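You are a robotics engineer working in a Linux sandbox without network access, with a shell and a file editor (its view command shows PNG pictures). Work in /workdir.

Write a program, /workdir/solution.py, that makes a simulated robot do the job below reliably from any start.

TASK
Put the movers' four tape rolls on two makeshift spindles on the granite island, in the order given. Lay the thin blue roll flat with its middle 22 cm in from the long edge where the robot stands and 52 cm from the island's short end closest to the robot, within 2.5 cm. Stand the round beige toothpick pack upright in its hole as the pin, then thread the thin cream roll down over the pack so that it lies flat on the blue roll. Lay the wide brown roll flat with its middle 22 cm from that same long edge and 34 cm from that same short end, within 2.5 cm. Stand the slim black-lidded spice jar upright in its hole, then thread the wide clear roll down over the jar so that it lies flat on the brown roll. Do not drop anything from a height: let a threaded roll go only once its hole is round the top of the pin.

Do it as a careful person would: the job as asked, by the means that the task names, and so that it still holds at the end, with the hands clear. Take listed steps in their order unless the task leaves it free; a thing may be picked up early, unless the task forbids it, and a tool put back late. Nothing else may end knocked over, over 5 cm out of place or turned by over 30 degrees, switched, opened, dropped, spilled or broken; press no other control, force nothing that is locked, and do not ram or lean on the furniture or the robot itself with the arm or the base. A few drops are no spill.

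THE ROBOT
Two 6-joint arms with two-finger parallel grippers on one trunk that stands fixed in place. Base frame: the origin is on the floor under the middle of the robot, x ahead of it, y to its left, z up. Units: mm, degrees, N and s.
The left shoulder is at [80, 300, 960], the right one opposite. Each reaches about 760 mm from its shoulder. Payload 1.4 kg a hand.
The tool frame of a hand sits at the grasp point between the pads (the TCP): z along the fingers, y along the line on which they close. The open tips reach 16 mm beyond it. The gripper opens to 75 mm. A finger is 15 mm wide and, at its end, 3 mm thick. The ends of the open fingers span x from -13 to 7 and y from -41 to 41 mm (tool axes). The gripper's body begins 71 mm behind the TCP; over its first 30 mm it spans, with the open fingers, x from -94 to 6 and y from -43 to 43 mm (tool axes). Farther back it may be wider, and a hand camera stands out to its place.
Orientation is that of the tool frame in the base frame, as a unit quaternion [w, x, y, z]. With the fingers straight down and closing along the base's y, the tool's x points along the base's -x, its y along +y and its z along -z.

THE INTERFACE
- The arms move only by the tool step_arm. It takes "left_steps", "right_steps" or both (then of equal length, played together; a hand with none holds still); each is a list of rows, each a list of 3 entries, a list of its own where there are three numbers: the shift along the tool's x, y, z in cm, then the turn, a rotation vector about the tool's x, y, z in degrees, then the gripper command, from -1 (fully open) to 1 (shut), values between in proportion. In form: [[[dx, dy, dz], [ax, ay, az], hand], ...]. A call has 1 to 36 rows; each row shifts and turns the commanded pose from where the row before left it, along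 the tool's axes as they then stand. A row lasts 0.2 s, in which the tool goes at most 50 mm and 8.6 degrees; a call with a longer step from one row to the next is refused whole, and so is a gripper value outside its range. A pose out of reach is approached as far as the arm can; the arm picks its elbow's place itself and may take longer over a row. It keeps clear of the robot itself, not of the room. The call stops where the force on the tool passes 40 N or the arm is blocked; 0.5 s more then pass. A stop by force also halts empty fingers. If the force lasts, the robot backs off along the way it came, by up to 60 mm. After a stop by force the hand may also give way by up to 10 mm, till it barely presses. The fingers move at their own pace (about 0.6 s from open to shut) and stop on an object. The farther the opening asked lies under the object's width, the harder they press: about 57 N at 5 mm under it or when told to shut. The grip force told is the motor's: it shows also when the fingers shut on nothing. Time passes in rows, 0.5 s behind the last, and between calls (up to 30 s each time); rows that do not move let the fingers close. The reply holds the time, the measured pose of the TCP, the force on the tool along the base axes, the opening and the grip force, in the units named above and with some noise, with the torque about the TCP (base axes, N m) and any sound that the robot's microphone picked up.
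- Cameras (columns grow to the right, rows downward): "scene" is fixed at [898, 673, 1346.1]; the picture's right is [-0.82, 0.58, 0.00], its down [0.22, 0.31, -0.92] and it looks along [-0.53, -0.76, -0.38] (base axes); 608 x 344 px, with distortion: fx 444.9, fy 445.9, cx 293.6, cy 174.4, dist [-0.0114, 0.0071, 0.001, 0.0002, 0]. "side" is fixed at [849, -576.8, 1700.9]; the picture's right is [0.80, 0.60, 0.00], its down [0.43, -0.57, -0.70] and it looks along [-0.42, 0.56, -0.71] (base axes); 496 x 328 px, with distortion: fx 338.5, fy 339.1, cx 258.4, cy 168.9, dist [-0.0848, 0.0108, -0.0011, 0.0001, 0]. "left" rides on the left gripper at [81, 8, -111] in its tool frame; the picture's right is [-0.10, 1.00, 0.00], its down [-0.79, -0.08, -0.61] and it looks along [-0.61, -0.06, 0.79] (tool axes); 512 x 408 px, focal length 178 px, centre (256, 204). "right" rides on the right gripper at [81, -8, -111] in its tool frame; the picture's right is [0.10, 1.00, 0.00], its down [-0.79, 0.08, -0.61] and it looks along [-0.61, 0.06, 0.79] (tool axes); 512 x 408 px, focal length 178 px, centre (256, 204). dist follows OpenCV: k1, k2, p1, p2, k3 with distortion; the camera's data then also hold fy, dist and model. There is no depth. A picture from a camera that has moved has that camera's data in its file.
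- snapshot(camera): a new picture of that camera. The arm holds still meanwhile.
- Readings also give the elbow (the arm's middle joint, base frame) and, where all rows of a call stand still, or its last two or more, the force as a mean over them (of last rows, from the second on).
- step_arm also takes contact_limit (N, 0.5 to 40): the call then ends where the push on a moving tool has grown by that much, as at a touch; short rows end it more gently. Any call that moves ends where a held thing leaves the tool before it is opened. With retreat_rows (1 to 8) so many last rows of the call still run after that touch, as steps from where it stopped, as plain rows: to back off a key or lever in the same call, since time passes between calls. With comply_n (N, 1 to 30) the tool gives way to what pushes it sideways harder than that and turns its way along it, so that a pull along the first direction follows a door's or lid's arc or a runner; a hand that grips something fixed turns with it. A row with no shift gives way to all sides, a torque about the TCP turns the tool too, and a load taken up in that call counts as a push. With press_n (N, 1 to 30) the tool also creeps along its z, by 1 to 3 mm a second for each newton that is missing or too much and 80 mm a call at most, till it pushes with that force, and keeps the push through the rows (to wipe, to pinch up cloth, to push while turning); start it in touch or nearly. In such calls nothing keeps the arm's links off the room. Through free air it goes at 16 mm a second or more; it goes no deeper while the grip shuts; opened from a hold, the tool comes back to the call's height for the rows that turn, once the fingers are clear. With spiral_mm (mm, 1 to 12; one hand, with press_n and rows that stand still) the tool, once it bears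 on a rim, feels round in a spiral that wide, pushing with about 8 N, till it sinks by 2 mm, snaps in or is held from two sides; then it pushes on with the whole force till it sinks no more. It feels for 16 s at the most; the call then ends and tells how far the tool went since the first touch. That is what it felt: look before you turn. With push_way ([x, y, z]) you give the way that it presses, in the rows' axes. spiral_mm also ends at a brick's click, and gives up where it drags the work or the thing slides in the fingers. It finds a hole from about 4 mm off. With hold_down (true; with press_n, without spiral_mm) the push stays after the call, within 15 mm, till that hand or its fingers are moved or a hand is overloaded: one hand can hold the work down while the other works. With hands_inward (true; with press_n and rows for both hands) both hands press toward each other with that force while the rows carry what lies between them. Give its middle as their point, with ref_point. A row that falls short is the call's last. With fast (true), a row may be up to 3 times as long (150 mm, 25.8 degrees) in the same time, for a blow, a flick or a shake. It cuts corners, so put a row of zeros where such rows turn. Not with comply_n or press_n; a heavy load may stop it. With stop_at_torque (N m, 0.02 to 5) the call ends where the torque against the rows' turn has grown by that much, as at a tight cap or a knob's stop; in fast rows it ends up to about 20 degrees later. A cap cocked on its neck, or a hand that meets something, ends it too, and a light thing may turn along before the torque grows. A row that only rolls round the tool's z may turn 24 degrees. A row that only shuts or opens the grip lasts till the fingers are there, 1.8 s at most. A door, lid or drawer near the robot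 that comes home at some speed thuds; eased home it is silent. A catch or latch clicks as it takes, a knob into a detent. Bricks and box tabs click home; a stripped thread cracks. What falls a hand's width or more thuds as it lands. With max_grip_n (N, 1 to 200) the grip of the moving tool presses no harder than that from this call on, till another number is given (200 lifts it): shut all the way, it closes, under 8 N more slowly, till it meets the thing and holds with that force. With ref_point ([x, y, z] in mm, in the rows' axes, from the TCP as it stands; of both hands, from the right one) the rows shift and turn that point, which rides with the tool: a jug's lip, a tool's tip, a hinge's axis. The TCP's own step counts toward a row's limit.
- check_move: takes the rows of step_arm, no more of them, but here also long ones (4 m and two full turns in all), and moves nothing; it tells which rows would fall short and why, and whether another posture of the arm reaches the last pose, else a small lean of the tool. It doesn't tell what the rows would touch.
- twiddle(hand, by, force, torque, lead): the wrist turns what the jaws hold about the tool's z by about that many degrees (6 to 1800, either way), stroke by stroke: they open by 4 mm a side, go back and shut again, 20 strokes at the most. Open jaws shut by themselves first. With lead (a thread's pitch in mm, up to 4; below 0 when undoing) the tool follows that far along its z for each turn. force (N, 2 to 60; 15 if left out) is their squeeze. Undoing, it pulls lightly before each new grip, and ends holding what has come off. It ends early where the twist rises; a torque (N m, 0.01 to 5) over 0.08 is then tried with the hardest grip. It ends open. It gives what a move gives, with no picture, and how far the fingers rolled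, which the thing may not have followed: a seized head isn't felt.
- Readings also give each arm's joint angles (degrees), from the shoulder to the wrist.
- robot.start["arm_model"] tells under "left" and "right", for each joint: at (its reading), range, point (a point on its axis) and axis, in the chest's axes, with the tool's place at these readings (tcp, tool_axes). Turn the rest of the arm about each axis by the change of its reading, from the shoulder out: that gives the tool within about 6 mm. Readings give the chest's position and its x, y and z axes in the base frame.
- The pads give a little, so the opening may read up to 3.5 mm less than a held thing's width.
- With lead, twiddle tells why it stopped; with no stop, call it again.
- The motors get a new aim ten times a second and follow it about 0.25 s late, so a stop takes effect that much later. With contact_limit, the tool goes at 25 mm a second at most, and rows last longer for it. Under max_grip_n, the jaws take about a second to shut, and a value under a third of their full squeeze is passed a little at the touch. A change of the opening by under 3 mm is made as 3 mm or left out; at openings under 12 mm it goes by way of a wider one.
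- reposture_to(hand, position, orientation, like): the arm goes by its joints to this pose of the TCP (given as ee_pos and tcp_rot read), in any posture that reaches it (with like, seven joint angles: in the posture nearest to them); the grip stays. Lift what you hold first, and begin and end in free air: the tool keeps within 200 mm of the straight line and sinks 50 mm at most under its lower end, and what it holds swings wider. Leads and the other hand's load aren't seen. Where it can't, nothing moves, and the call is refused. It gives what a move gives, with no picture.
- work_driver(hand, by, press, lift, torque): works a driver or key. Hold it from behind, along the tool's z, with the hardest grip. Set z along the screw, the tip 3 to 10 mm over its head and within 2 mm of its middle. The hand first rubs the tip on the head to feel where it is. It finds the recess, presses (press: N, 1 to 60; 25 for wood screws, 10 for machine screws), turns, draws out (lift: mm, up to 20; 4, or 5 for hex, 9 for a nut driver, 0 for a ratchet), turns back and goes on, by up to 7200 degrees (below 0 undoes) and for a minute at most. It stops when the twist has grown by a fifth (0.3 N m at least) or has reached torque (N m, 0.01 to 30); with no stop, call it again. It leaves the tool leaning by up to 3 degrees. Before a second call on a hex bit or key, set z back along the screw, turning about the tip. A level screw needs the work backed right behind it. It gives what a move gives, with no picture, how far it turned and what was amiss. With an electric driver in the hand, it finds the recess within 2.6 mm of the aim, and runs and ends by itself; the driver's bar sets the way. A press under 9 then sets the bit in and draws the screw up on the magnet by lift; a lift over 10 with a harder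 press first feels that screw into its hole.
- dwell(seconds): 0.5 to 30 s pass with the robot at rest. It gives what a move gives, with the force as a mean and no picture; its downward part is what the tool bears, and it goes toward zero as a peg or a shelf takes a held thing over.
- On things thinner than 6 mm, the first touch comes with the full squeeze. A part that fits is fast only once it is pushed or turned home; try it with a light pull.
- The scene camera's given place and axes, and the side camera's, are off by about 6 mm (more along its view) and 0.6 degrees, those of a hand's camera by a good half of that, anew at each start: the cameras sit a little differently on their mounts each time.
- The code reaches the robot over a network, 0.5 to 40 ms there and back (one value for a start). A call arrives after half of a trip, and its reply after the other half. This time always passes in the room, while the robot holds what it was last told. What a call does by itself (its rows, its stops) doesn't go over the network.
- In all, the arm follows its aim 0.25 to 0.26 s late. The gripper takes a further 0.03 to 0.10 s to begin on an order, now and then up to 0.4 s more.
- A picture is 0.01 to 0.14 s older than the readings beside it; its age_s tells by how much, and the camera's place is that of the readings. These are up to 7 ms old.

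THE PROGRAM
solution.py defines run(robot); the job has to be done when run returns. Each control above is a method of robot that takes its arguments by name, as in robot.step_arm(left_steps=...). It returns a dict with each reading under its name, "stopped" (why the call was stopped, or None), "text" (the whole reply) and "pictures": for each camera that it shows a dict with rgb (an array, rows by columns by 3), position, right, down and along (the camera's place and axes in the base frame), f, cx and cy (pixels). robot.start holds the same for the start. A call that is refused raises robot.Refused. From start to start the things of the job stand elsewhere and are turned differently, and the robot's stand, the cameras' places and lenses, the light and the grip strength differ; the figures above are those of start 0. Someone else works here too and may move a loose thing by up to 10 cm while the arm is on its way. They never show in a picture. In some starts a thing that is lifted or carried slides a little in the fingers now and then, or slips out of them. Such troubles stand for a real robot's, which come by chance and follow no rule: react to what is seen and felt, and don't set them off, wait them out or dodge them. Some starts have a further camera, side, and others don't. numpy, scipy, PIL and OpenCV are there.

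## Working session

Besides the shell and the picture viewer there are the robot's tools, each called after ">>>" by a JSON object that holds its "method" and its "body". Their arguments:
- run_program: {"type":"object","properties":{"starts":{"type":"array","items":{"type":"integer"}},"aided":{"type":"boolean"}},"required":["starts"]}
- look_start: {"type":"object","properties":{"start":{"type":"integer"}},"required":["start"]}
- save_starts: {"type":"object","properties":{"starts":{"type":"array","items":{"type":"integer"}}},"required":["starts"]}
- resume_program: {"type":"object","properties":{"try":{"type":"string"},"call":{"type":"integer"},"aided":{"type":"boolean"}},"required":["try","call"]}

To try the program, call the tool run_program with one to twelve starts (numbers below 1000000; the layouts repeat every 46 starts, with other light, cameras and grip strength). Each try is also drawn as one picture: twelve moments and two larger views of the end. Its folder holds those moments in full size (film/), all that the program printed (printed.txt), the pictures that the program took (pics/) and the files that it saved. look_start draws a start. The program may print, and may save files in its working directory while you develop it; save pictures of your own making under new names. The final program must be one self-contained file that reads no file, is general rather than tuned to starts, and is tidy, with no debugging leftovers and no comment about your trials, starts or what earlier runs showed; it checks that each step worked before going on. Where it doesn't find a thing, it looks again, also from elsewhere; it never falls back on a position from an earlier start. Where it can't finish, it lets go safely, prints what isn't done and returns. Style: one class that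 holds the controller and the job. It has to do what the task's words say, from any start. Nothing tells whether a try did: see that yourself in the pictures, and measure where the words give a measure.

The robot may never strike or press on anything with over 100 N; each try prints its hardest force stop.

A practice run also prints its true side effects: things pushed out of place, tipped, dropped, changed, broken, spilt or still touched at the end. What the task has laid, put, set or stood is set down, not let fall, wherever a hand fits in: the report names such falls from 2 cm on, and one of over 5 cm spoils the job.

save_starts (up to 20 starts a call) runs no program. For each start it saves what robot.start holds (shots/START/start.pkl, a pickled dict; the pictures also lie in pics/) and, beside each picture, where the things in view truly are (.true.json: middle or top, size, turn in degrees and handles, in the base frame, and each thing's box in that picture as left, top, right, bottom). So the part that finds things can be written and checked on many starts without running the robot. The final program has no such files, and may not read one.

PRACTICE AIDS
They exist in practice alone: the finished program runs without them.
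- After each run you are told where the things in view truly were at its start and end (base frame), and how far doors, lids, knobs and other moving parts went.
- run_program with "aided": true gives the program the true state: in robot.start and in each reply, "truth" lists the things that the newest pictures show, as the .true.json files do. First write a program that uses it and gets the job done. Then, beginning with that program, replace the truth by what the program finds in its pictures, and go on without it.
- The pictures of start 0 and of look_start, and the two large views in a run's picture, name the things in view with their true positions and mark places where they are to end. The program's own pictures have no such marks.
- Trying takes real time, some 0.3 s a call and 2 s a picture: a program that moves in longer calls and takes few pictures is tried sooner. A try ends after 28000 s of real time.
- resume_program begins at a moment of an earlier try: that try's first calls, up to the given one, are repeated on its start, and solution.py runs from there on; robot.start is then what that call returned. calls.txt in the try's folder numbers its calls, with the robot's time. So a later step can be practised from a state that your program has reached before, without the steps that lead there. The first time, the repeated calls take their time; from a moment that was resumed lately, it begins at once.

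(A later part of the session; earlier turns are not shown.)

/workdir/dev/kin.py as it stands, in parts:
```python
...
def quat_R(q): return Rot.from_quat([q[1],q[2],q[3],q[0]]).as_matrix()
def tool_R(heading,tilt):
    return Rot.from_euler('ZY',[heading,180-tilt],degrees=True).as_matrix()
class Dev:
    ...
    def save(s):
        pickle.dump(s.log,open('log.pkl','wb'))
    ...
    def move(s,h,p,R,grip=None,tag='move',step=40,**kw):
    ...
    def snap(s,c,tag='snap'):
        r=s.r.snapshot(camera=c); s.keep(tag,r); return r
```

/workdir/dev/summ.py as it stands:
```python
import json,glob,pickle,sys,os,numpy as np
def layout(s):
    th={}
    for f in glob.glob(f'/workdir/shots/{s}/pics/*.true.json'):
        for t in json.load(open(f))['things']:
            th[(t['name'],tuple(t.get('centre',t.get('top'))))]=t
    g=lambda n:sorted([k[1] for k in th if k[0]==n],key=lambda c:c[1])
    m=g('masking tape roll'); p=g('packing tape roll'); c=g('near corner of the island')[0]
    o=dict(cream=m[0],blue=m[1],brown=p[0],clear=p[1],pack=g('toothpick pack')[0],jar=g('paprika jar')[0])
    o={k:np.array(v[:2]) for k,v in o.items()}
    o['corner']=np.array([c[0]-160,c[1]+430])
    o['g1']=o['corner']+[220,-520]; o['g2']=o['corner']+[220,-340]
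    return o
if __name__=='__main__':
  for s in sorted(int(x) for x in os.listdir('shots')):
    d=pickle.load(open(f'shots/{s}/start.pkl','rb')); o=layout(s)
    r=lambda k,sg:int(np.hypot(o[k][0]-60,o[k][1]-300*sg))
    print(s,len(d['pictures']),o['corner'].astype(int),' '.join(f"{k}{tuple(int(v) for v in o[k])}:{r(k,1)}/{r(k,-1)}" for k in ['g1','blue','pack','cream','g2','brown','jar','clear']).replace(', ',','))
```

View /workdir/runs/004_start0/film.png

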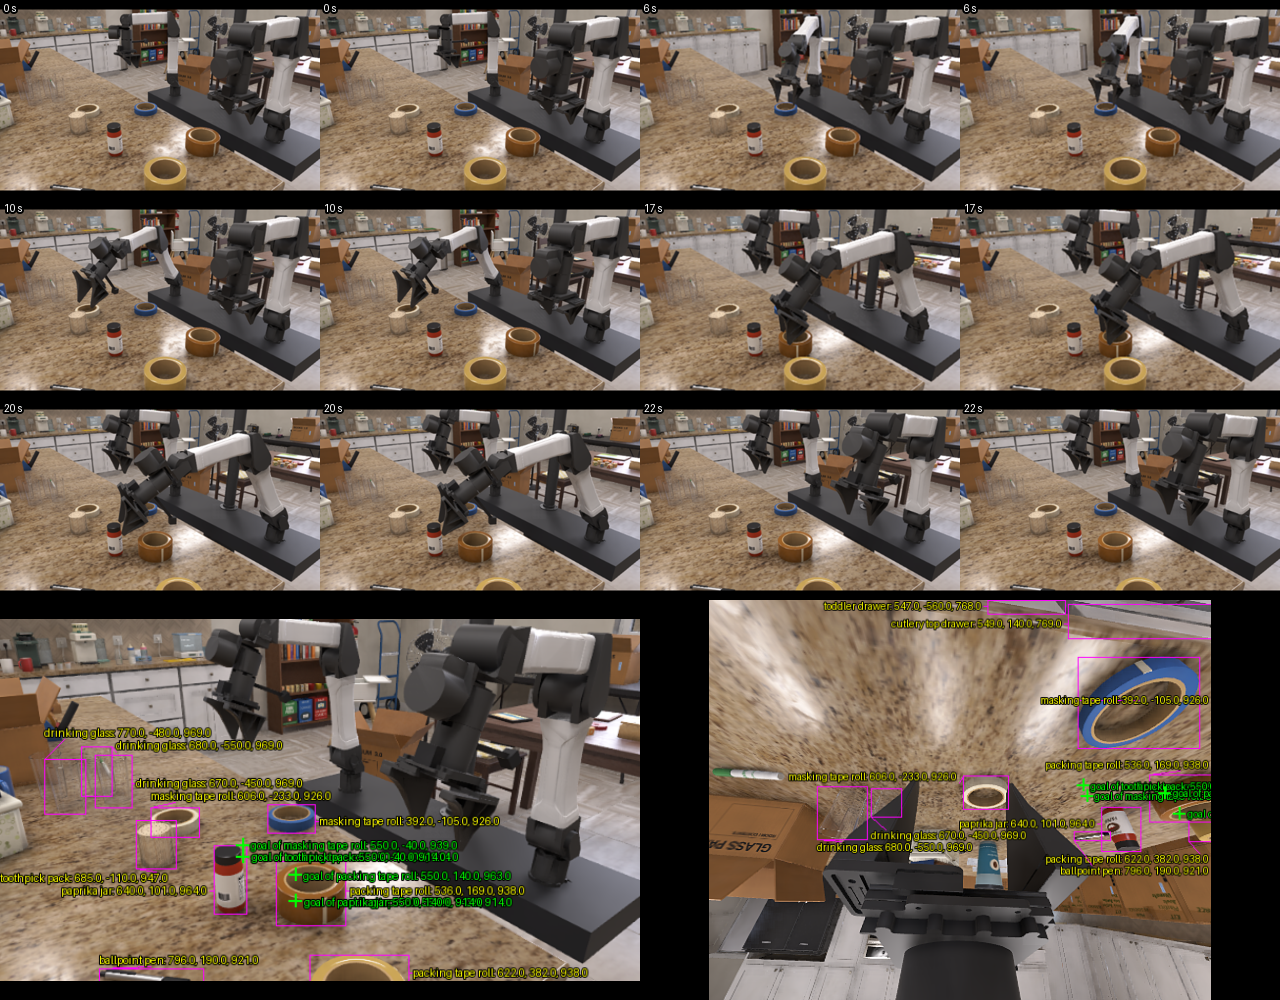

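```bash
cd /workdir; cat > dev/grid.py <<'E'
import sys,cv2,numpy as np
def grid(ims,cols=3,labels=None,scale=1):
    h=max(i.shape[0] for i in ims); w=max(i.shape[1] for i in ims)
    rows=-(-len(ims)//cols); o=np.zeros((rows*h,cols*w,3),np.uint8)
    for k,im in enumerate(ims):
        y,x=(k//cols)*h,(k%cols)*w; o[y:y+im.shape[0],x:x+im.shape[1]]=im
        if labels: cv2.putText(o,str(labels[k]),(x+4,y+16),0,0.55,(0,255,255),2)
    return cv2.resize(o,None,fx=scale,fy=scale,interpolation=cv2.INTER_CUBIC if scale>1 else cv2.INTER_AREA) if scale!=1 else o
if __name__=='__main__':
    fs=sys.argv[4:]; ims=[cv2.imread(f) for f in fs]
    ims=[i[::-1,::-1].copy() if ('left' in f or 'right' in f) else i for i,f in zip(ims,fs)]
    cv2.imwrite(sys.argv[1],grid(ims,int(sys.argv[2]),[f.split('/')[-1][:-4] for f in fs],float(sys.argv[3])))
E
P=runs/004_start0/pics; python3 dev/grid.py view/a.png 3 1.1 $P/005_right.png $P/008_right.png $P/010_right.png $P/012_right.png $P/014_right.png $P/017_right.png $P/021_left.png $P/024_left.png $P/026_left.png; ls $P; tail -25 runs/004_start0/calls.txt | tr '\n' ';'
```

```text
000_left.json
000_left.png
000_right.json
000_right.png
000_scene.json
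000_scene.png
000_side.json
000_side.png
003_right.json
003_right.png
005_right.json
005_right.png
008_right.json
008_right.png
010_right.json
010_right.png
012_right.json
012_right.png
014_right.json
014_right.png
015_scene.json
015_scene.png
017_right.json
017_right.png
019_left.json
019_left.png
021_left.json
021_left.png
024_left.json
024_left.png
026_left.json
026_left.png
028_left.json
028_left.png
029_scene.json
029_scene.png
031_left.json
031_left.png
6 5.5 s step_arm;7 5.5 s snapshot;8 7.4 s step_arm;9 7.4 s snapshot;10 9.1 s step_arm;11 9.1 s snapshot;12 10.2 s step_arm;13 10.2 s snapshot;14 10.3 s snapshot;15 12.4 s step_arm;16 12.4 s snapshot;17 13.7 s step_arm;18 13.7 s snapshot;19 15.1 s step_arm;20 15.1 s snapshot;21 16.6 s step_arm;22 16.6 s snapshot;23 18.1 s step_arm;24 18.1 s snapshot;25 19.7 s step_arm;26 19.7 s snapshot;27 19.7 s snapshot;28 21.8 s step_arm;29 21.8 s snapshot;30 21.8 s check_move;
```

View /workdir/view/a.png

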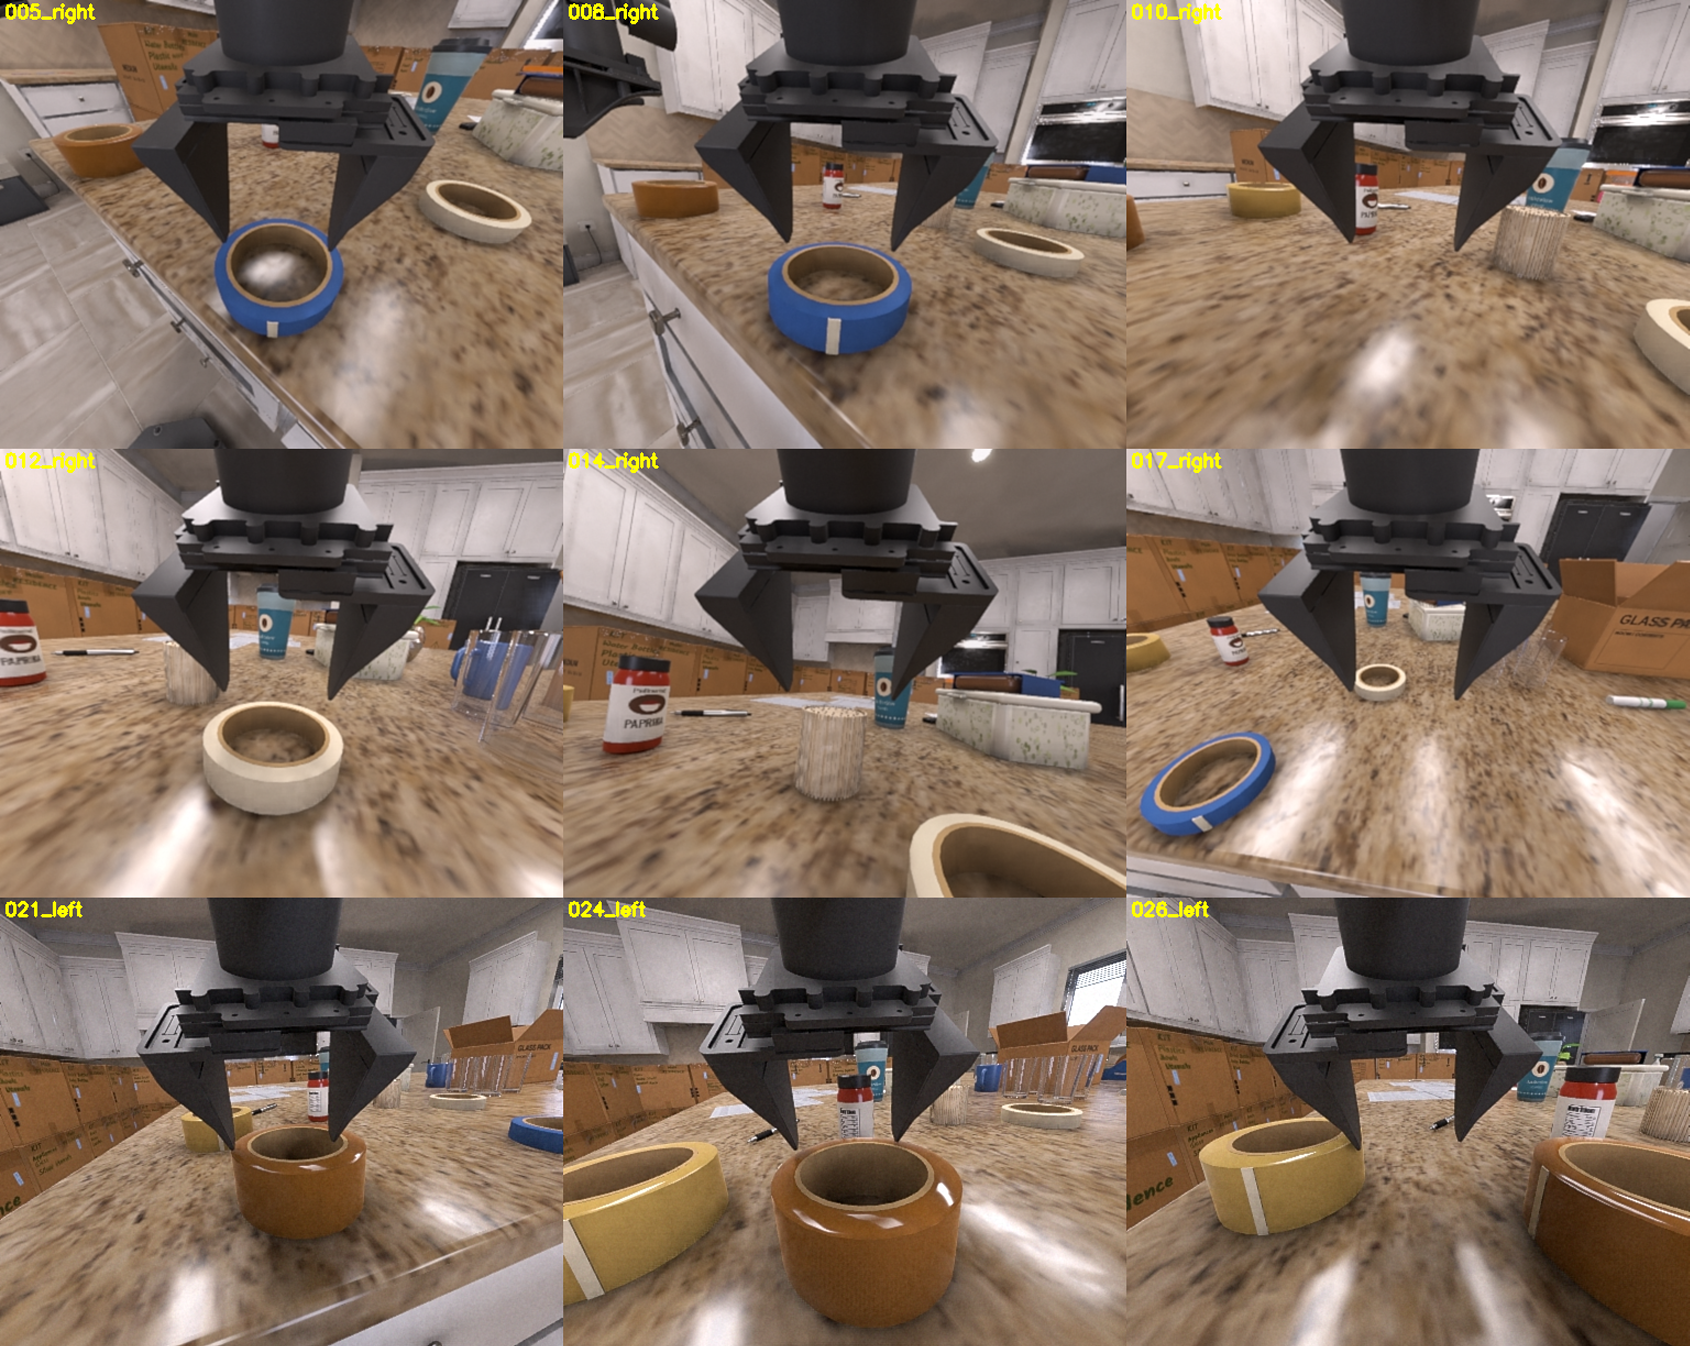

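```bash
cd /workdir; python3 -c "
import cv2,sys; sys.path.insert(0,'dev'); from grid import *
P='runs/004_start0/pics/'
def c(f,x,y,w=220,h=200): 
    im=cv2.imread(P+f)[::-1,::-1]; return cv2.resize(im[y:y+h,x:x+w],None,fx=3,fy=3,interpolation=cv2.INTER_CUBIC)
cv2.imwrite('view/a.png',grid([c('008_right.png',140,150),c('012_right.png',140,160),c('014_right.png',140,150),c('024_left.png',165,195),c('026_left.png',50,140),c('014_right.png',0,140)],3))"
```

```text
(no output)
```

View /workdir/view/a.png

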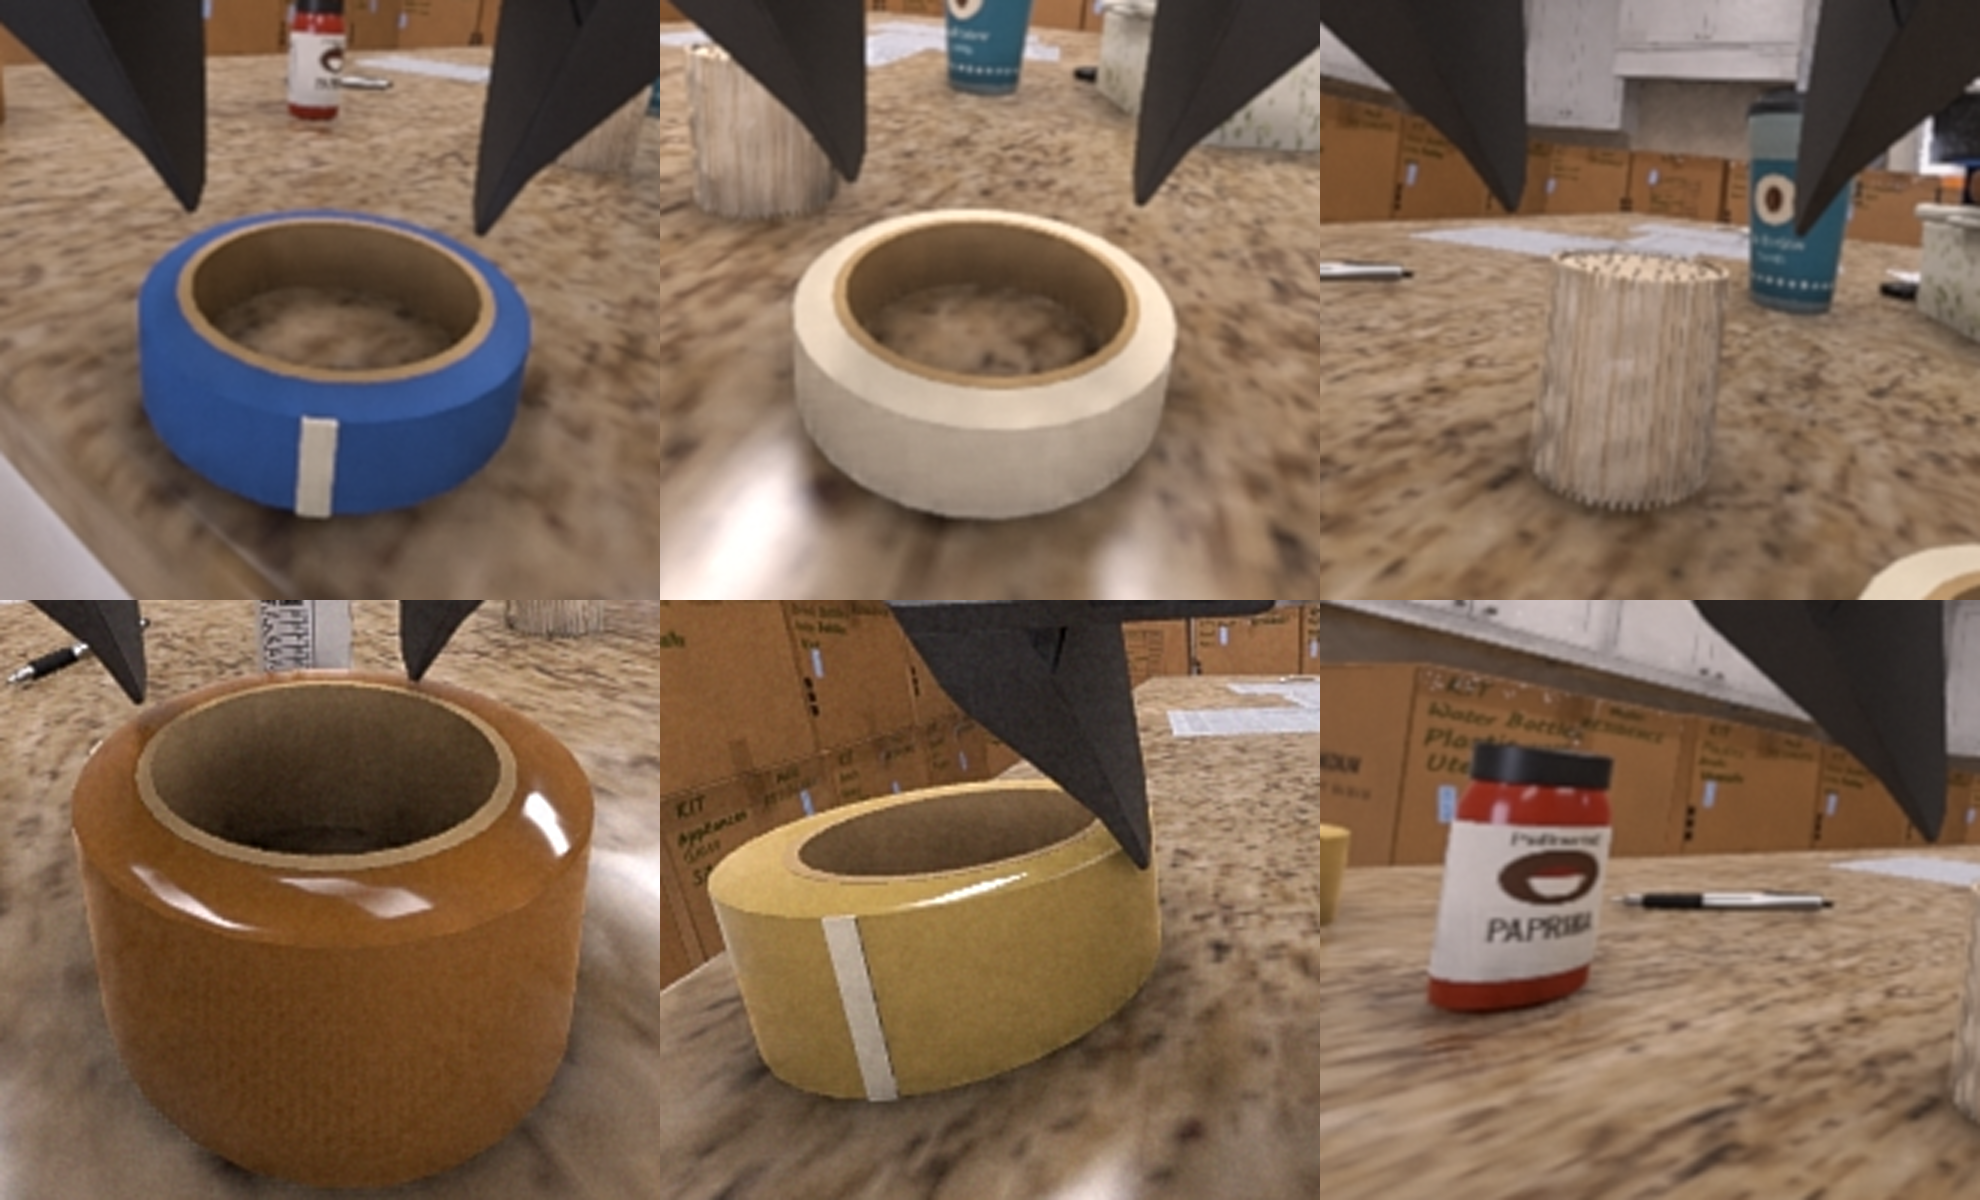

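```bash
cd /workdir; cat >> dev/kin.py <<'E'

def rot(axis,deg): return Rot.from_rotvec(np.asarray(axis,float)*np.radians(deg)).as_matrix()
class Arm:
    def __init__(s,m,chest=np.array([0,0,960.])):
        s.at=np.array(m['at']); s.range=np.array(m['range']); s.P=np.array(m['point'])+chest
        s.A=np.array(m['axis']); n=np.linalg.norm(s.A,axis=1); s.A[n>0]/=n[n>0,None]
        s.tcp=np.array(m['tcp'])+chest; s.R0=Rot.from_matrix(np.array(m['tool_axes']).T).as_matrix()
        s.u=np.cross(s.A[1],[0,0,1.]); s.h0=np.degrees(np.arctan2(s.u[1],s.u[0]))
        C=s.P[6]+s.A[6]*((s.P[5]-s.P[6])@s.A[6])
        s.c=s.R0.T@(C-s.tcp)
        pl=lambda p: complex((p-s.P[0])@s.u,p[2])
        s.sh=pl(s.P[1]); s.links=np.diff([pl(s.P[1]),pl(s.P[3]),pl(s.P[4]),pl(C)])
    def fk(s,q,frames=False):
        R=np.eye(3); t=np.zeros(3); F=[]
        for i in (0,1,3,4,5,6):
            F.append((R@s.P[i]+t,R@s.A[i]))
            Ri=rot(s.A[i],q[i]-s.at[i]); t=t+R@(s.P[i]-Ri@s.P[i]); R=R@Ri
        return (R@s.tcp+t,R@s.R0,F) if frames else (R@s.tcp+t,R@s.R0)
    def ik(s,p,R):
        C=p+R@s.c; d=C-s.P[0]; h=np.arctan2(d[1],d[0]); u=np.array([np.cos(h),np.sin(h),0])
        z=R[:,2]; e=complex(z@u,z[2]); e/=abs(e)
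        L=abs(s.links); w=complex(d@u,C[2])-e*L[2]-s.sh; D=abs(w)
        slack=L[0]+L[1]-D; D=min(D,L[0]+L[1]-1e-6)
        a=np.angle(w)+np.arccos(np.clip((L[0]**2+D*D-L[1]**2)/(2*L[0]*D),-1,1))
        b=np.angle(w/abs(w)*D-L[0]*np.exp(1j*a))
        turn=-np.degrees(np.angle(np.exp(1j*np.array([a,b,np.angle(e)]))/s.links))
        q=s.at.copy(); q[0]+=(np.degrees(h)-s.h0)*s.A[0][2]
        q[1]+=turn[0]; q[3]+=turn[1]-turn[0]; q[4]+=turn[2]-turn[1]
        M=(rot(s.A[0],q[0]-s.at[0])@rot(s.A[1],turn[2])).T@R@s.R0.T
        v=M@s.A[6]; d6=np.degrees(np.arctan2(np.cross(s.A[6],v)@s.A[5],s.A[6]@v))
        d7=Rot.from_matrix(rot(s.A[5],d6).T@M).as_rotvec(degrees=True)@s.A[6]
        q[5]+=d6; q[6]=(q[6]+d7+180)%360-180
        J=[0,1,3,4,5,6]
        return q,slack,np.min(np.minimum(q-s.range[:,0],s.range[:,1]-q)[J])
E
cat > dev/t1.py <<'E'
from kin import *
log=pickle.load(open('/workdir/runs/004_start0/log.pkl','rb'))
A={h:Arm(log[0]['arm_model'][h]) for h in ('left','right')}
print(A['left'].c,A['right'].c,abs(A['left'].links))
for d in log[::3]:
    if 'left_ee_pos' not in d: continue
    for h in A:
        q=np.array(d[h+'_joint angles']); p,R=A[h].fk(q); R1=quat_R(d[h+'_tcp_rot'])
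        q2,sl,m=A[h].ik(np.array(d[h+'_ee_pos']),R1)
        print(h,(p-d[h+'_ee_pos']).round(1),Rot.from_matrix(R@R1.T).as_rotvec(degrees=True).round(2),(q2-q).round(2),round(sl,1),round(m,1))
E
cd dev; python3 t1.py
```

```text
[-4.39385280e+01  1.16459228e-02 -1.66306560e+02] [-4.40041863e+01 -1.81090857e-02 -1.66294674e+02] [263.96069768 252.20596741  74.05271696]
left [ 0.1  0.1 -0.2] [-0.06 -0.01  0.04] [ 0.07  0.01  0.   -0.06  0.08  0.06  0.03] 103.0 0.2
right [-0.1 -0.1  0. ] [-0.07  0.    0.05] [ 0.    0.05  0.   -0.04  0.04 -0.06  0.06] 112.2 0.3
left [ 0.1  0.1 -0.2] [ 0.05 -0.01  0.15] [ 0.02  0.01  0.   -0.06  0.08 -0.05 -0.13] 103.0 0.2
right [ 0.  -0.1 -0.4] [-0.09  0.13 -0.05] [ 0.02 -0.13  0.    0.1  -0.13 -0.03 -0.02] 168.5 55.2
left [ 0.1  0.  -0.2] [-0.06 -0.01  0.04] [ 0.05  0.01  0.   -0.06  0.08  0.06  0.01] 103.0 0.2
right [ 0.1 -0.3 -0.1] [-0.08 -0.02 -0.06] [ 0.   -0.01  0.   -0.01  0.03 -0.1   0.03] 43.9 59.4
left [ 0.1  0.  -0.2] [ 0.05 -0.01  0.04] [-0.01  0.01  0.   -0.06  0.08 -0.05 -0.05] 102.9 0.2
right [-0.2  0.1  0.4] [ 0.04 -0.02  0.05] [ 0.02  0.05  0.    0.02 -0.05  0.06  0.05] 72.7 12.8
left [-0.1 -0.2 -0.3] [ 0.06 -0.05 -0.06] [-0.04  0.06  0.   -0.17  0.17 -0.04  0.06] 64.1 46.8
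right [-0.2 -0.1  0.4] [ 0.01 -0.03  0.04] [ 0.03  0.04  0.    0.04 -0.04  0.03  0.07] 72.7 12.6
```

```bash
cd /workdir; cat > solution.py <<'E'
import sys; sys.path.insert(0,'/workdir/dev')
from kin import *
def run(robot):
    d=Dev(robot); A={h:Arm(robot.start['arm_model'][h]) for h in ('left','right')}
    def mv(h,p,R,**k):
        p=np.array(p,float); q,sl,m=A[h].ik(p,R)
        assert sl>0 and m>0,(p,q,sl,m)
        r=d.move(h,p,R,**k); print('    dq',(np.array(r[h+'_joint angles'])-q).round(2),'slack',round(sl,1),[k for k in r if 'reach' in k])
        return r
    for h in ('left','right'):
        p,R=d.cmd[h]; mv(h,[p[0],p[1],1060],tool_R(0,20))
    R=tool_R(10,45); p=np.array([560,-210,1080.])
    mv('right',p,R)
    print('hysteresis')
    for ax in (2,1,0):
        for st in [-4]*4+[4]*6+[-2]*1:
            p=p.copy(); p[ax]+=st; mv('right',p,R,tag='h%d'%ax)
    r=robot.dwell(seconds=2); print(r['text'])
    mv('right',p,R,tag='zero')
    print('stretch')
    R=tool_R(0,85); mv('right',[700,-300,1150],R); 
    p=np.array([700,-300,1150.])
    for x in range(750,800,4):
        q,sl,m=A['right'].ik(np.array([x,-300,1150.]),R)
        print(x,round(sl,1),robot.check_move(right_steps=[[(R.T@[x-700,0,0]/10).tolist(),[0,0,0],-1]])['text'][:150])
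    print('fingers')
    mv('right',[450,-150,1120],tool_R(30,45),grip=1)
    mv('left',[400,200,1130],tool_R(-40,40))
    mv('right',[470,-60,1080],tool_R(60,45)); d.snap('left'); d.snap('right')
    mv('left',[440,70,1160],tool_R(-90,30)); d.snap('left'); d.snap('right');d.snap('scene')
    mv('right',[450,-50,1060],tool_R(90,45)); d.snap('left'); d.snap('right')
    mv('right',[450,-50,1060],tool_R(0,20)); d.snap('left'); d.snap('right')
    mv('right',[450,-50,1060],tool_R(0,20),grip=0.3); d.snap('left'); d.snap('right');d.snap('scene')
    d.save()
E
```

```text
(no output)
```

>>> {"method": "run_program", "body": {"starts": [1], "aided": true}}

```text
start 1: the program crashed; ended at 39 s after 57 calls; force stops 0; side effects: none; picture: runs/005_start1/film.png
truly, at the start (base frame, mm): masking tape roll middle [450.0, -153.0, 926.0], turned 84.0 degrees; near corner of the island top [490.0, -50.0, 914.0], turned -90.0 degrees; toothpick pack middle [650.0, -140.0, 947.0], turned -90.0 degrees; masking tape roll middle [497.0, -336.0, 926.0], turned -103.0 degrees; packing tape roll middle [449.0, 118.0, 938.0], turned 111.0 degrees; paprika jar middle [652.0, 149.0, 964.0], turned -172.0 degrees; packing tape roll middle [570.0, 290.0, 938.0], turned -90.0 degrees; cutlery top drawer middle [549.0, 40.0, 769.0], slid to 0.0 (shut 0.0, open 430.0); drinking glass middle [670.0, -550.0, 969.0], turned -90.0 degrees
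truly, at the end (base frame, mm): masking tape roll middle [450.0, -153.0, 926.0], turned 84.0 degrees; near corner of the island top [490.0, -50.0, 914.0], turned -90.0 degrees; toothpick pack middle [650.0, -140.0, 947.0], turned -90.0 degrees; masking tape roll middle [497.0, -336.0, 926.0], turned -103.0 degrees; packing tape roll middle [449.0, 118.0, 938.0], turned 111.0 degrees; paprika jar middle [652.0, 149.0, 964.0], turned -172.0 degrees; packing tape roll middle [570.0, 290.0, 938.0], turned -90.0 degrees; cutlery top drawer middle [549.0, 40.0, 769.0], slid to 0.0 (shut 0.0, open 430.0); ballpoint pen middle [796.0, 90.0, 921.0], turned -44.0 degrees
truly, parts that move: cutlery top drawer slides from 0 (shut) to 430 (open) mm: 0 at the start, 0 to 0 on the way, 0 at the end; wipes tub lid turns from 0 (shut) to 110 (open) degrees: -0 at the start, -0 to -0 on the way, -0 at the end
 (row 1: the arm is stretched; short by 10.0 mm and 0.0 degrees; no clear posture reaches the last pose from here; i
778 -11.7 right hand would fall short: row 1 (row 1: the arm is stretched; short by 14.0 mm and 0.0 degrees; no clear posture reaches the last pose from here; i
782 -15.2 right hand would fall short: row 1 (row 1: the arm is stretched; short by 18.0 mm and 0.0 degrees; no clear posture reaches the last pose from here; i
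786 -18.7 right hand would fall short: row 1 (row 1: the arm is stretched; short by 22.0 mm and 0.0 degrees; no clear posture reaches the last pose from here; i
790 -22.2 right hand would fall short: row 1 (row 1: the arm is stretched; short by 26.0 mm and 0.0 degrees; no clear posture reaches the last pose from here)
794 -25.7 right hand would fall short: row 1 (row 1: the arm is stretched; short by 30.0 mm and 0.0 degrees; no clear posture reaches the last pose from here)
798 -29.3 right hand would fall short: row 1 (row 1: the arm is stretched; short by 33.0 mm and 0.0 degrees; no clear posture reaches the last pose from here)
fingers
move right [ 450. -150. 1120.] err [ 3.2 -0.7 -6. ] [-0.1  0.7 -0.2] F [-0.9, -0.1, -1.2] q [18.4, 7.1, 0.0, 74.5, 54.7, 82.0, -8.0] w 0.0 None t 36.3 [] 3.8
    dq [-0.31  0.82  0.    0.16 -0.21 -0.05  0.02] slack 70.4 []
move left [ 400.  200. 1130.] err [-3.   2.9 -1.7] [0.2 0.3 0.7] F [-5.6, 1.2, -6.3] q [10.4, 0.2, 0.0, 75.1, 68.8, 72.1, -22.9] w 75.0 None t 38.0 [] 3.0
    dq [-0.15 -0.7   0.    1.03 -0.1   0.52  0.49] slack 69.8 []
move right [ 470.  -60. 1080.] err [ 1.4 -2.3  2.6] [ 0.1 -0.7 -0.7] F [-6.6, -3.2, -5.2] q [24.1, 20.7, 0.0, 64.5, 54.9, 66.2, -26.6] w 0.0 None t 39.3 [] 2.4
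    dq [-0.13 -0.73  0.    0.76 -0.84  0.61  0.38] slack 48.3 []
Traceback (most recent call last):
  File "solution.py", line 30, in run
    mv('left',[440,70,1160],tool_R(-90,30)); d.snap('left'); d.snap('right');d.snap('scene')
    ~~^^^^^^^^^^^^^^^^^^^^^^^^^^^^^^^^^^^^^
  File "solution.py", line 7, in mv
    assert sl>0 and m>0,(p,q,sl,m)
           ^^^^^^^^^^^^
AssertionError: (array([ 440.,   70., 1160.]), array([ 25.94337001,  41.29040896,   0.        ,  13.75549166,
       110.79885855,  63.28252135, -60.67980782]), np.float64(-66.44814109281185), np.float64(-22.79885855216945))
```

```bash
cd /workdir; python3 - <<'E'
import re
L=open('runs/005_start1/printed.txt').read().split('\n')
for i,l in enumerate(L):
    if l.startswith('fingers'): break
    if re.match(r'h\d|zero|move',l):
        print(re.sub(r'q \[.*','',l),L[i+1][4:60])
    elif re.match(r'7[5-7]\d|right',l): print(l[:120])
E
```

```text
move left [ 306.  302. 1060.] err [0.  0.1 0.9] [ 0.2  0.4 -0.1] F [2.8, -1.7, 4.3]  dq [ 0.24  0.31  0.   -0.51  0.58  0.32 -0.01] slack 128
move right [ 237. -463. 1060.] err [ 0.4 -0.3  0. ] [ 0.   0.7 -0.1] F [3.6, -2.3, 3.8]  dq [ 0.43  0.59  0.   -0.5   0.49  0.58  0.33] slack 123
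move right [ 560. -210. 1080.] err [-2.6 -1.7  0.4] [0.  0.2 0.1] F [-9.1, -2.0, -6.2]  dq [-0.14 -0.61  0.    0.73  0.01 -0.17 -0.28] slack 41.
h2 right [ 560. -210. 1076.] err [-1.4 -1.4  5.2] [ 0.1 -0.2  0.1] F [-0.6, -0.8, 1.4]  dq [-0.14 -0.24  0.   -0.76  0.74 -0.27 -0.28] slack 44.
h2 right [ 560. -210. 1072.] err [-1.  -1.1  2.9] [-0.   0.2  0.2] F [4.4, -0.4, 4.4]  dq [-0.14  0.1   0.   -0.91  0.94 -0.27 -0.18] slack 47.
h2 right [ 560. -210. 1068.] err [-0.8 -1.1 -2. ] [-0.2  0.7  0.1] F [4.4, -0.6, 2.6]  dq [-0.14  0.41  0.   -0.5   0.92 -0.27 -0.28] slack 49.
h2 right [ 560. -210. 1064.] err [-0.3 -1.1 -3.9] [-0.2  0.9  0.2] F [5.5, 0.1, 2.3]  dq [-0.14  0.7   0.   -0.65  0.89 -0.27 -0.28] slack 52.
h2 right [ 560. -210. 1068.] err [ 0.3 -1.  -4.1] [-0.1  0.6  0. ] F [-3.6, -1.0, -4.8]  dq [-0.14  0.41  0.   -0.    0.12 -0.27 -0.28] slack 49.
h2 right [ 560. -210. 1072.] err [ 0.4 -0.8 -0.2] [0.  0.  0.2] F [-4.9, -0.2, -3.6]  dq [-0.14  0.1   0.   -0.11  0.04 -0.27 -0.28] slack 47.
h2 right [ 560. -210. 1076.] err [-0.1 -1.2  1.1] [ 0.1 -0.2  0.1] F [-4.8, -1.4, -3.9]  dq [-0.14 -0.24  0.    0.24 -0.16 -0.27 -0.28] slack 44.
h2 right [ 560. -210. 1080.] err [-0.3 -0.9  3.5] [ 0.  -0.5  0.2] F [-6.5, -1.8, -4.6]  dq [-0.14 -0.31  0.   -0.17  0.01 -0.27 -0.28] slack 41.
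h2 right [ 560. -210. 1084.] err [-0.5 -1.   2.4] [ 0.  -0.4  0.2] F [-10.1, -2.2, -6.8]  dq [-0.14 -0.22  0.   -0.11  0.06 -0.27 -0.28] slack 39.
h2 right [ 560. -210. 1088.] err [-0.1 -1.   3.3] [ 0.2 -0.5  0.2] F [-6.2, -1.8, -4.1]  dq [-0.14 -0.25  0.   -0.19 -0.02 -0.27 -0.28] slack 36.
h2 right [ 560. -210. 1086.] err [ 0.  -1.   5.4] [ 0.2 -0.5  0.2] F [-2.6, -0.8, -1.0]  dq [-0.14 -0.03  0.   -1.01  0.57 -0.27 -0.28] slack 37.
h1 right [ 560. -214. 1086.] err [-0.2  0.7  3.5] [ 0.1 -0.2  0.1] F [2.5, 0.1, 3.4]  dq [ 0.09  0.17  0.   -0.91  0.67  0.1   0.1 ] slack 38.
h1 right [ 560. -218. 1086.] err [0.2 1.6 1.7] [-0.1  0.  -0.2] F [8.0, 2.5, 5.2]  dq [ 0.23  0.36  0.   -0.89  0.56  0.38  0.18] slack 38.
h1 right [ 560. -222. 1086.] err [ 0.2  1.  -3.8] [-0.2  0.7 -0.1] F [4.9, 1.5, 2.7]  dq [ 0.27  0.54  0.   -0.25  0.43  0.37  0.26] slack 39.
h1 right [ 560. -226. 1086.] err [ 0.5  1.3 -4.1] [-0.2  0.7 -0.1] F [0.3, 0.8, -1.8]  dq [ 0.21  0.7   0.   -0.49  0.5   0.45  0.24] slack 39.
h1 right [ 560. -222. 1086.] err [ 0.4 -1.1 -4.1] [-0.3  0.6 -0.2] F [-1.9, 0.0, -2.1]  dq [-0.03  0.54  0.   -0.25  0.43  0.07 -0.04] slack 39.
h1 right [ 560. -218. 1086.] err [-0.1 -2.4 -4.2] [-0.2  0.7 -0. ] F [-1.0, -0.8, -3.7]  dq [-0.27  0.36  0.    0.11  0.36 -0.12 -0.32] slack 38.
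h1 right [ 560. -214. 1086.] err [-0.3 -2.1 -2.5] [-0.1  0.5  0.1] F [-6.1, -2.3, -5.0]  dq [-0.21  0.17  0.    0.09  0.17 -0.2  -0.3 ] slack 38.
h1 right [ 560. -210. 1086.] err [-0.7 -1.9 -1.4] [-0.   0.3  0.2] F [-4.0, -1.0, -2.8]  dq [-0.24 -0.03  0.    0.29  0.07 -0.27 -0.28] slack 37.
h1 right [ 560. -206. 1086.] err [-0.5 -2.4  0.8] [-0.1 -0.1  0.1] F [-3.9, -1.0, -4.1]  dq [-0.28 -0.24  0.    0.21 -0.03 -0.25 -0.36] slack 37.
h1 right [ 560. -202. 1086.] err [-1.1 -2.6  1.2] [-0.1 -0.1  0.1] F [-5.7, -1.3, -3.4]  dq [-0.31 -0.47  0.    0.55 -0.15 -0.23 -0.43] slack 36.
h1 right [ 560. -204. 1086.] err [-1.  -1.   1.3] [-0.1 -0.1  0.1] F [-4.2, -0.9, -3.1]  dq [-0.15 -0.36  0.    0.37 -0.09 -0.14 -0.24] slack 37.
h0 right [ 556. -204. 1086.] err [ 1.3 -0.9 -3.1] [-0.1  0.5  0.1] F [9.1, 2.0, 5.1]  dq [-0.15  0.68  0.   -0.5   0.45 -0.22 -0.32] slack 39.
h0 right [ 552. -204. 1086.] err [ 1.1 -1.4 -6.1] [-0.3  1.   0.1] F [6.8, 0.9, 2.2]  dq [-0.26  0.99  0.   -0.52  0.75 -0.19 -0.29] slack 42.
h0 right [ 548. -204. 1086.] err [ 1.6 -0.9 -5. ] [-0.2  1.   0.3] F [5.7, -0.3, 3.3]  dq [-0.17  1.08  0.   -0.97  0.82 -0.17 -0.27] slack 45.
h0 right [ 544. -204. 1086.] err [ 1.3 -1.5 -5.8] [-0.2  1.   0.3] F [5.5, 1.4, 4.0]  dq [-0.28  0.94  0.   -0.57  0.65 -0.25 -0.35] slack 48.
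h0 right [ 548. -204. 1086.] err [-1.9 -1.4 -3.8] [-0.2  0.6  0.3] F [-2.2, -0.8, -2.5]  dq [-0.17 -0.12  0.    0.63  0.12 -0.17 -0.27] slack 45.
h0 right [ 552. -204. 1086.] err [-0.4 -0.7  3.3] [ 0.1 -0.6  0.2] F [-9.1, -1.8, -6.2]  dq [-0.06 -0.51  0.    0.28 -0.25 -0.09 -0.19] slack 42.
h0 right [ 556. -204. 1086.] err [-0.1 -0.1  2.8] [ 0.1 -0.6  0.2] F [-7.2, -2.1, -4.6]  dq [-0.05 -0.42  0.    0.3  -0.35 -0.02 -0.12] slack 39.
h0 right [ 560. -204. 1086.] err [-0.3  0.   2.9] [-0.  -0.6  0. ] F [-7.7, -1.2, -4.3]  dq [ 0.05 -0.56  0.    0.47 -0.49  0.06 -0.04] slack 37.
h0 right [ 564. -204. 1086.] err [-0.8  0.3  3. ] [-0.  -0.6  0. ] F [-6.1, -1.8, -4.3]  dq [ 0.06 -0.63  0.    0.63 -0.57  0.13 -0.07] slack 34.
h0 right [ 568. -204. 1086.] err [-0.2  0.4  3.6] [ 0.  -0.6 -0.1] F [-3.9, -0.2, -2.8]  dq [ 0.06 -0.54  0.    0.26 -0.39  0.1   0.  ] slack 31.
h0 right [ 566. -204. 1086.] err [1.  1.7 3.1] [ 0.  -0.5  0.2] F [6.7, 1.5, 3.4]  dq [ 0.21  0.07  0.   -0.57 -0.07  0.17  0.06] slack 32.
right_ee_pos: [567.2, -203.0, 1088.5]
right_tcp_rot: [0.385, -0.081, 0.919, 0.033]
right_ft_force: [2.7, 0.2, 1.4]
right_mean force: [2.44, 0.56, 1.99]
right_wrist_torque: [0.01, -0.03, -0.03]
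right_grip_width: 75.0
right_finger_force: 0.2
right_joint angles: [11.0, 27.5, 0.0, 54.2, 52.8, 90.8, 0.6]
right_elbow: [199.1, -273.0, 1194.0]
zero right [ 566. -204. 1086.] err [1.2 1.  2.5] [-0.  -0.5  0. ] F [2.4, 0.0, 1.8]  dq [ 0.11  0.07  0.   -0.57  0.03  0.17 -0.04] slack 32.
move right [ 700. -300. 1150.] err [-2.2  1.1  0.8] [-0.2  0.4  0.2] F [1.9, 0.9, 2.1]  dq [ 0.1  -0.39  0.   -0.02  0.75 -0.1  -0.2 ] slack 55.
750 12.7 every row is in reach
754 9.2 every row is in reach
758 5.7 every row is in reach
762 2.3 every row is in reach
766 -1.2 every row is in reach
770 -4.7 right hand would fall short: row 1 (row 1: the arm is stretched; short by 6.0 mm and 0.0 degrees; no clear post
774 -8.2 right hand would fall short: row 1 (row 1: the arm is stretched; short by 10.0 mm and 0.0 degrees; no clear pos
778 -11.7 right hand would fall short: row 1 (row 1: the arm is stretched; short by 14.0 mm and 0.0 degrees; no clear po
```

```bash
cd /workdir; cat > dev/plan0.py <<'E'
import numpy as np, pickle, itertools
from scipy.spatial.transform import Rotation
from summ import layout
TOP=914.
SHAPES={'blue':(50,38,24),'cream':(50,38,24),'brown':(54,38,48),'clear':(54,38,48),'pack':(30,0,66),'jar':(22,0,100)}
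def ik(sg,p,R):
    C=p-44*R[...,0]-166.3*R[...,2]; d=C[...,:2]-[60,300*sg]; r=np.linalg.norm(d,axis=-1); u=d/r[...,None]
    z=R[...,2]; e=(z[...,:2]*u).sum(-1)+1j*z[...,2]; e=e/abs(e)
    w=r-20+1j*(C[...,2]-960)-74.05*e
    return 516.2-abs(w)
def toolR(h,t): return Rotation.from_euler('ZY',np.stack(np.broadcast_arrays(h,180-t),-1),degrees=True).as_matrix()
def mintilt(sg,xy,z,slack=8):
    h=np.degrees(np.arctan2(xy[1]-300*sg,xy[0]-60)); t=np.arange(10,100.)
    ok=ik(sg,np.array([*xy,z]),toolR(h,t))>slack
    return int(t[ok][0]) if ok.any() else 999
for s in range(34):
    o=layout(s); out=[]
    for k,g,zp,zg in (('blue','g1',24+25,24+25),('pack','g1',55,55+24+15),('cream','g1',24+25,66+24+12),('brown','g2',48+25,48+25),('jar','g2',88,88+48+15),('clear','g2',48+25,100+48+12)):
        sg=-1 if g=='g1' else 1
        out.append(f"{k} {mintilt(sg,o[k],TOP+zp,3)}/{mintilt(sg,o[g],TOP+zg)}({mintilt(-sg,o[g],TOP+zg)})")
    print(s,'  '.join(out))
E
cd dev; python3 plan0.py
```

```text
0 blue 10/31(40)  pack 51/36(44)  cream 29/37(45)  brown 10/25(56)  jar 46/36(64)  clear 29/38(65)
1 blue 10/22(53)  pack 42/28(58)  cream 10/29(59)  brown 10/33(42)  jar 46/44(52)  clear 23/45(53)
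2 blue 10/31(40)  pack 54/36(44)  cream 19/37(45)  brown 10/25(56)  jar 56/36(64)  clear 27/38(65)
3 blue 10/18(73)  pack 38/24(77)  cream 10/25(78)  brown 27/44(32)  jar 59/54(42)  clear 26/55(43)
4 blue 28/45(43)  pack 54/50(48)  cream 32/51(49)  brown 10/33(75)  jar 61/43(83)  clear 35/44(85)
5 blue 10/31(40)  pack 42/36(44)  cream 21/37(45)  brown 10/25(56)  jar 54/36(64)  clear 30/38(65)
6 blue 10/36(55)  pack 50/41(59)  cream 31/42(60)  brown 12/39(57)  jar 65/48(66)  clear 36/50(67)
7 blue 10/36(55)  pack 54/41(59)  cream 29/42(60)  brown 31/39(57)  jar 93/48(66)  clear 33/50(67)
8 blue 10/31(40)  pack 46/36(44)  cream 25/37(45)  brown 10/25(56)  jar 53/36(64)  clear 23/38(65)
9 blue 10/31(40)  pack 42/36(44)  cream 20/37(45)  brown 10/25(56)  jar 48/36(64)  clear 21/38(65)
10 blue 13/40(49)  pack 52/45(53)  cream 31/46(54)  brown 10/35(65)  jar 55/45(74)  clear 36/47(75)
11 blue 10/31(40)  pack 54/36(44)  cream 31/37(45)  brown 10/25(56)  jar 48/36(64)  clear 27/38(65)
12 blue 10/30(73)  pack 50/35(77)  cream 26/36(78)  brown 10/48(45)  jar 69/57(55)  clear 34/58(56)
13 blue 10/26(46)  pack 43/32(51)  cream 24/33(51)  brown 10/29(48)  jar 45/40(57)  clear 23/41(59)
14 blue 10/30(73)  pack 50/35(77)  cream 32/36(78)  brown 10/48(45)  jar 75/57(55)  clear 34/58(56)
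15 blue 10/28(999)  pack 48/33(999)  cream 25/34(999)  brown 11/60(37)  jar 94/69(47)  clear 38/70(48)
16 blue 10/18(73)  pack 38/24(77)  cream 29/25(78)  brown 29/44(32)  jar 75/54(42)  clear 28/55(43)
17 blue 10/36(55)  pack 60/41(59)  cream 27/42(60)  brown 23/39(57)  jar 83/48(66)  clear 42/50(67)
18 blue 14/33(63)  pack 58/38(67)  cream 38/39(68)  brown 10/43(51)  jar 67/52(60)  clear 39/53(61)
19 blue 10/22(53)  pack 41/28(58)  cream 26/29(59)  brown 10/33(42)  jar 47/44(52)  clear 23/45(53)
20 blue 10/45(43)  pack 56/50(48)  cream 25/51(49)  brown 10/33(75)  jar 65/43(83)  clear 11/44(85)
21 blue 10/42(29)  pack 47/47(34)  cream 23/48(35)  brown 10/21(75)  jar 45/32(83)  clear 32/34(85)
22 blue 25/40(49)  pack 57/45(53)  cream 35/46(54)  brown 10/35(65)  jar 49/45(74)  clear 34/47(75)
23 blue 10/17(999)  pack 46/23(999)  cream 35/24(999)  brown 10/59(24)  jar 84/67(35)  clear 41/69(37)
24 blue 10/33(63)  pack 57/38(67)  cream 37/39(68)  brown 10/43(51)  jar 75/52(60)  clear 40/53(61)
25 blue 10/31(40)  pack 53/36(44)  cream 30/37(45)  brown 10/25(56)  jar 45/36(64)  clear 31/38(65)
26 blue 10/31(40)  pack 56/36(44)  cream 33/37(45)  brown 10/25(56)  jar 46/36(64)  clear 18/38(65)
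27 blue 12/40(49)  pack 59/45(53)  cream 28/46(54)  brown 10/35(65)  jar 59/45(74)  clear 34/47(75)
28 blue 10/26(46)  pack 40/32(51)  cream 12/33(51)  brown 10/29(48)  jar 48/40(57)  clear 29/41(59)
29 blue 10/31(40)  pack 41/36(44)  cream 15/37(45)  brown 10/25(56)  jar 48/36(64)  clear 16/38(65)
30 blue 10/22(53)  pack 52/28(58)  cream 33/29(59)  brown 14/33(42)  jar 65/44(52)  clear 25/45(53)
31 blue 10/22(53)  pack 42/28(58)  cream 24/29(59)  brown 10/33(42)  jar 25/44(52)  clear 23/45(53)
32 blue 13/31(40)  pack 52/36(44)  cream 15/37(45)  brown 10/25(56)  jar 47/36(64)  clear 30/38(65)
33 blue 15/40(49)  pack 64/45(53)  cream 40/46(54)  brown 20/35(65)  jar 68/45(74)  clear 34/47(75)
```

```bash
cd /workdir; python3 -c "
import cv2,sys; sys.path.insert(0,'dev'); from grid import *
import glob
f=sorted(glob.glob('runs/005_start1/pics/0[1-9]*.png')); print(f)
a=[cv2.imread(x)[::-1,::-1][0:300,80:430] for x in f if 'right' in x or 'left' in x][:2]
a=[cv2.resize(x,None,fx=2.5,fy=2.5,interpolation=cv2.INTER_CUBIC) for x in a]
b=cv2.imread('shots/5/pics/000_scene.png')[0:150,250:425]; c=cv2.imread('shots/5/pics/000_scene.png')[110:260,0:175]
a+= [cv2.resize(x,None,fx=5,fy=5,interpolation=cv2.INTER_CUBIC) for x in (b,c)]
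g=grid(a,2); g=(255*(g/255.)**0.6).astype('uint8')
cv2.imwrite('view/a.png',g)"
```

```text
['runs/005_start1/pics/063_left.png', 'runs/005_start1/pics/064_right.png']
```

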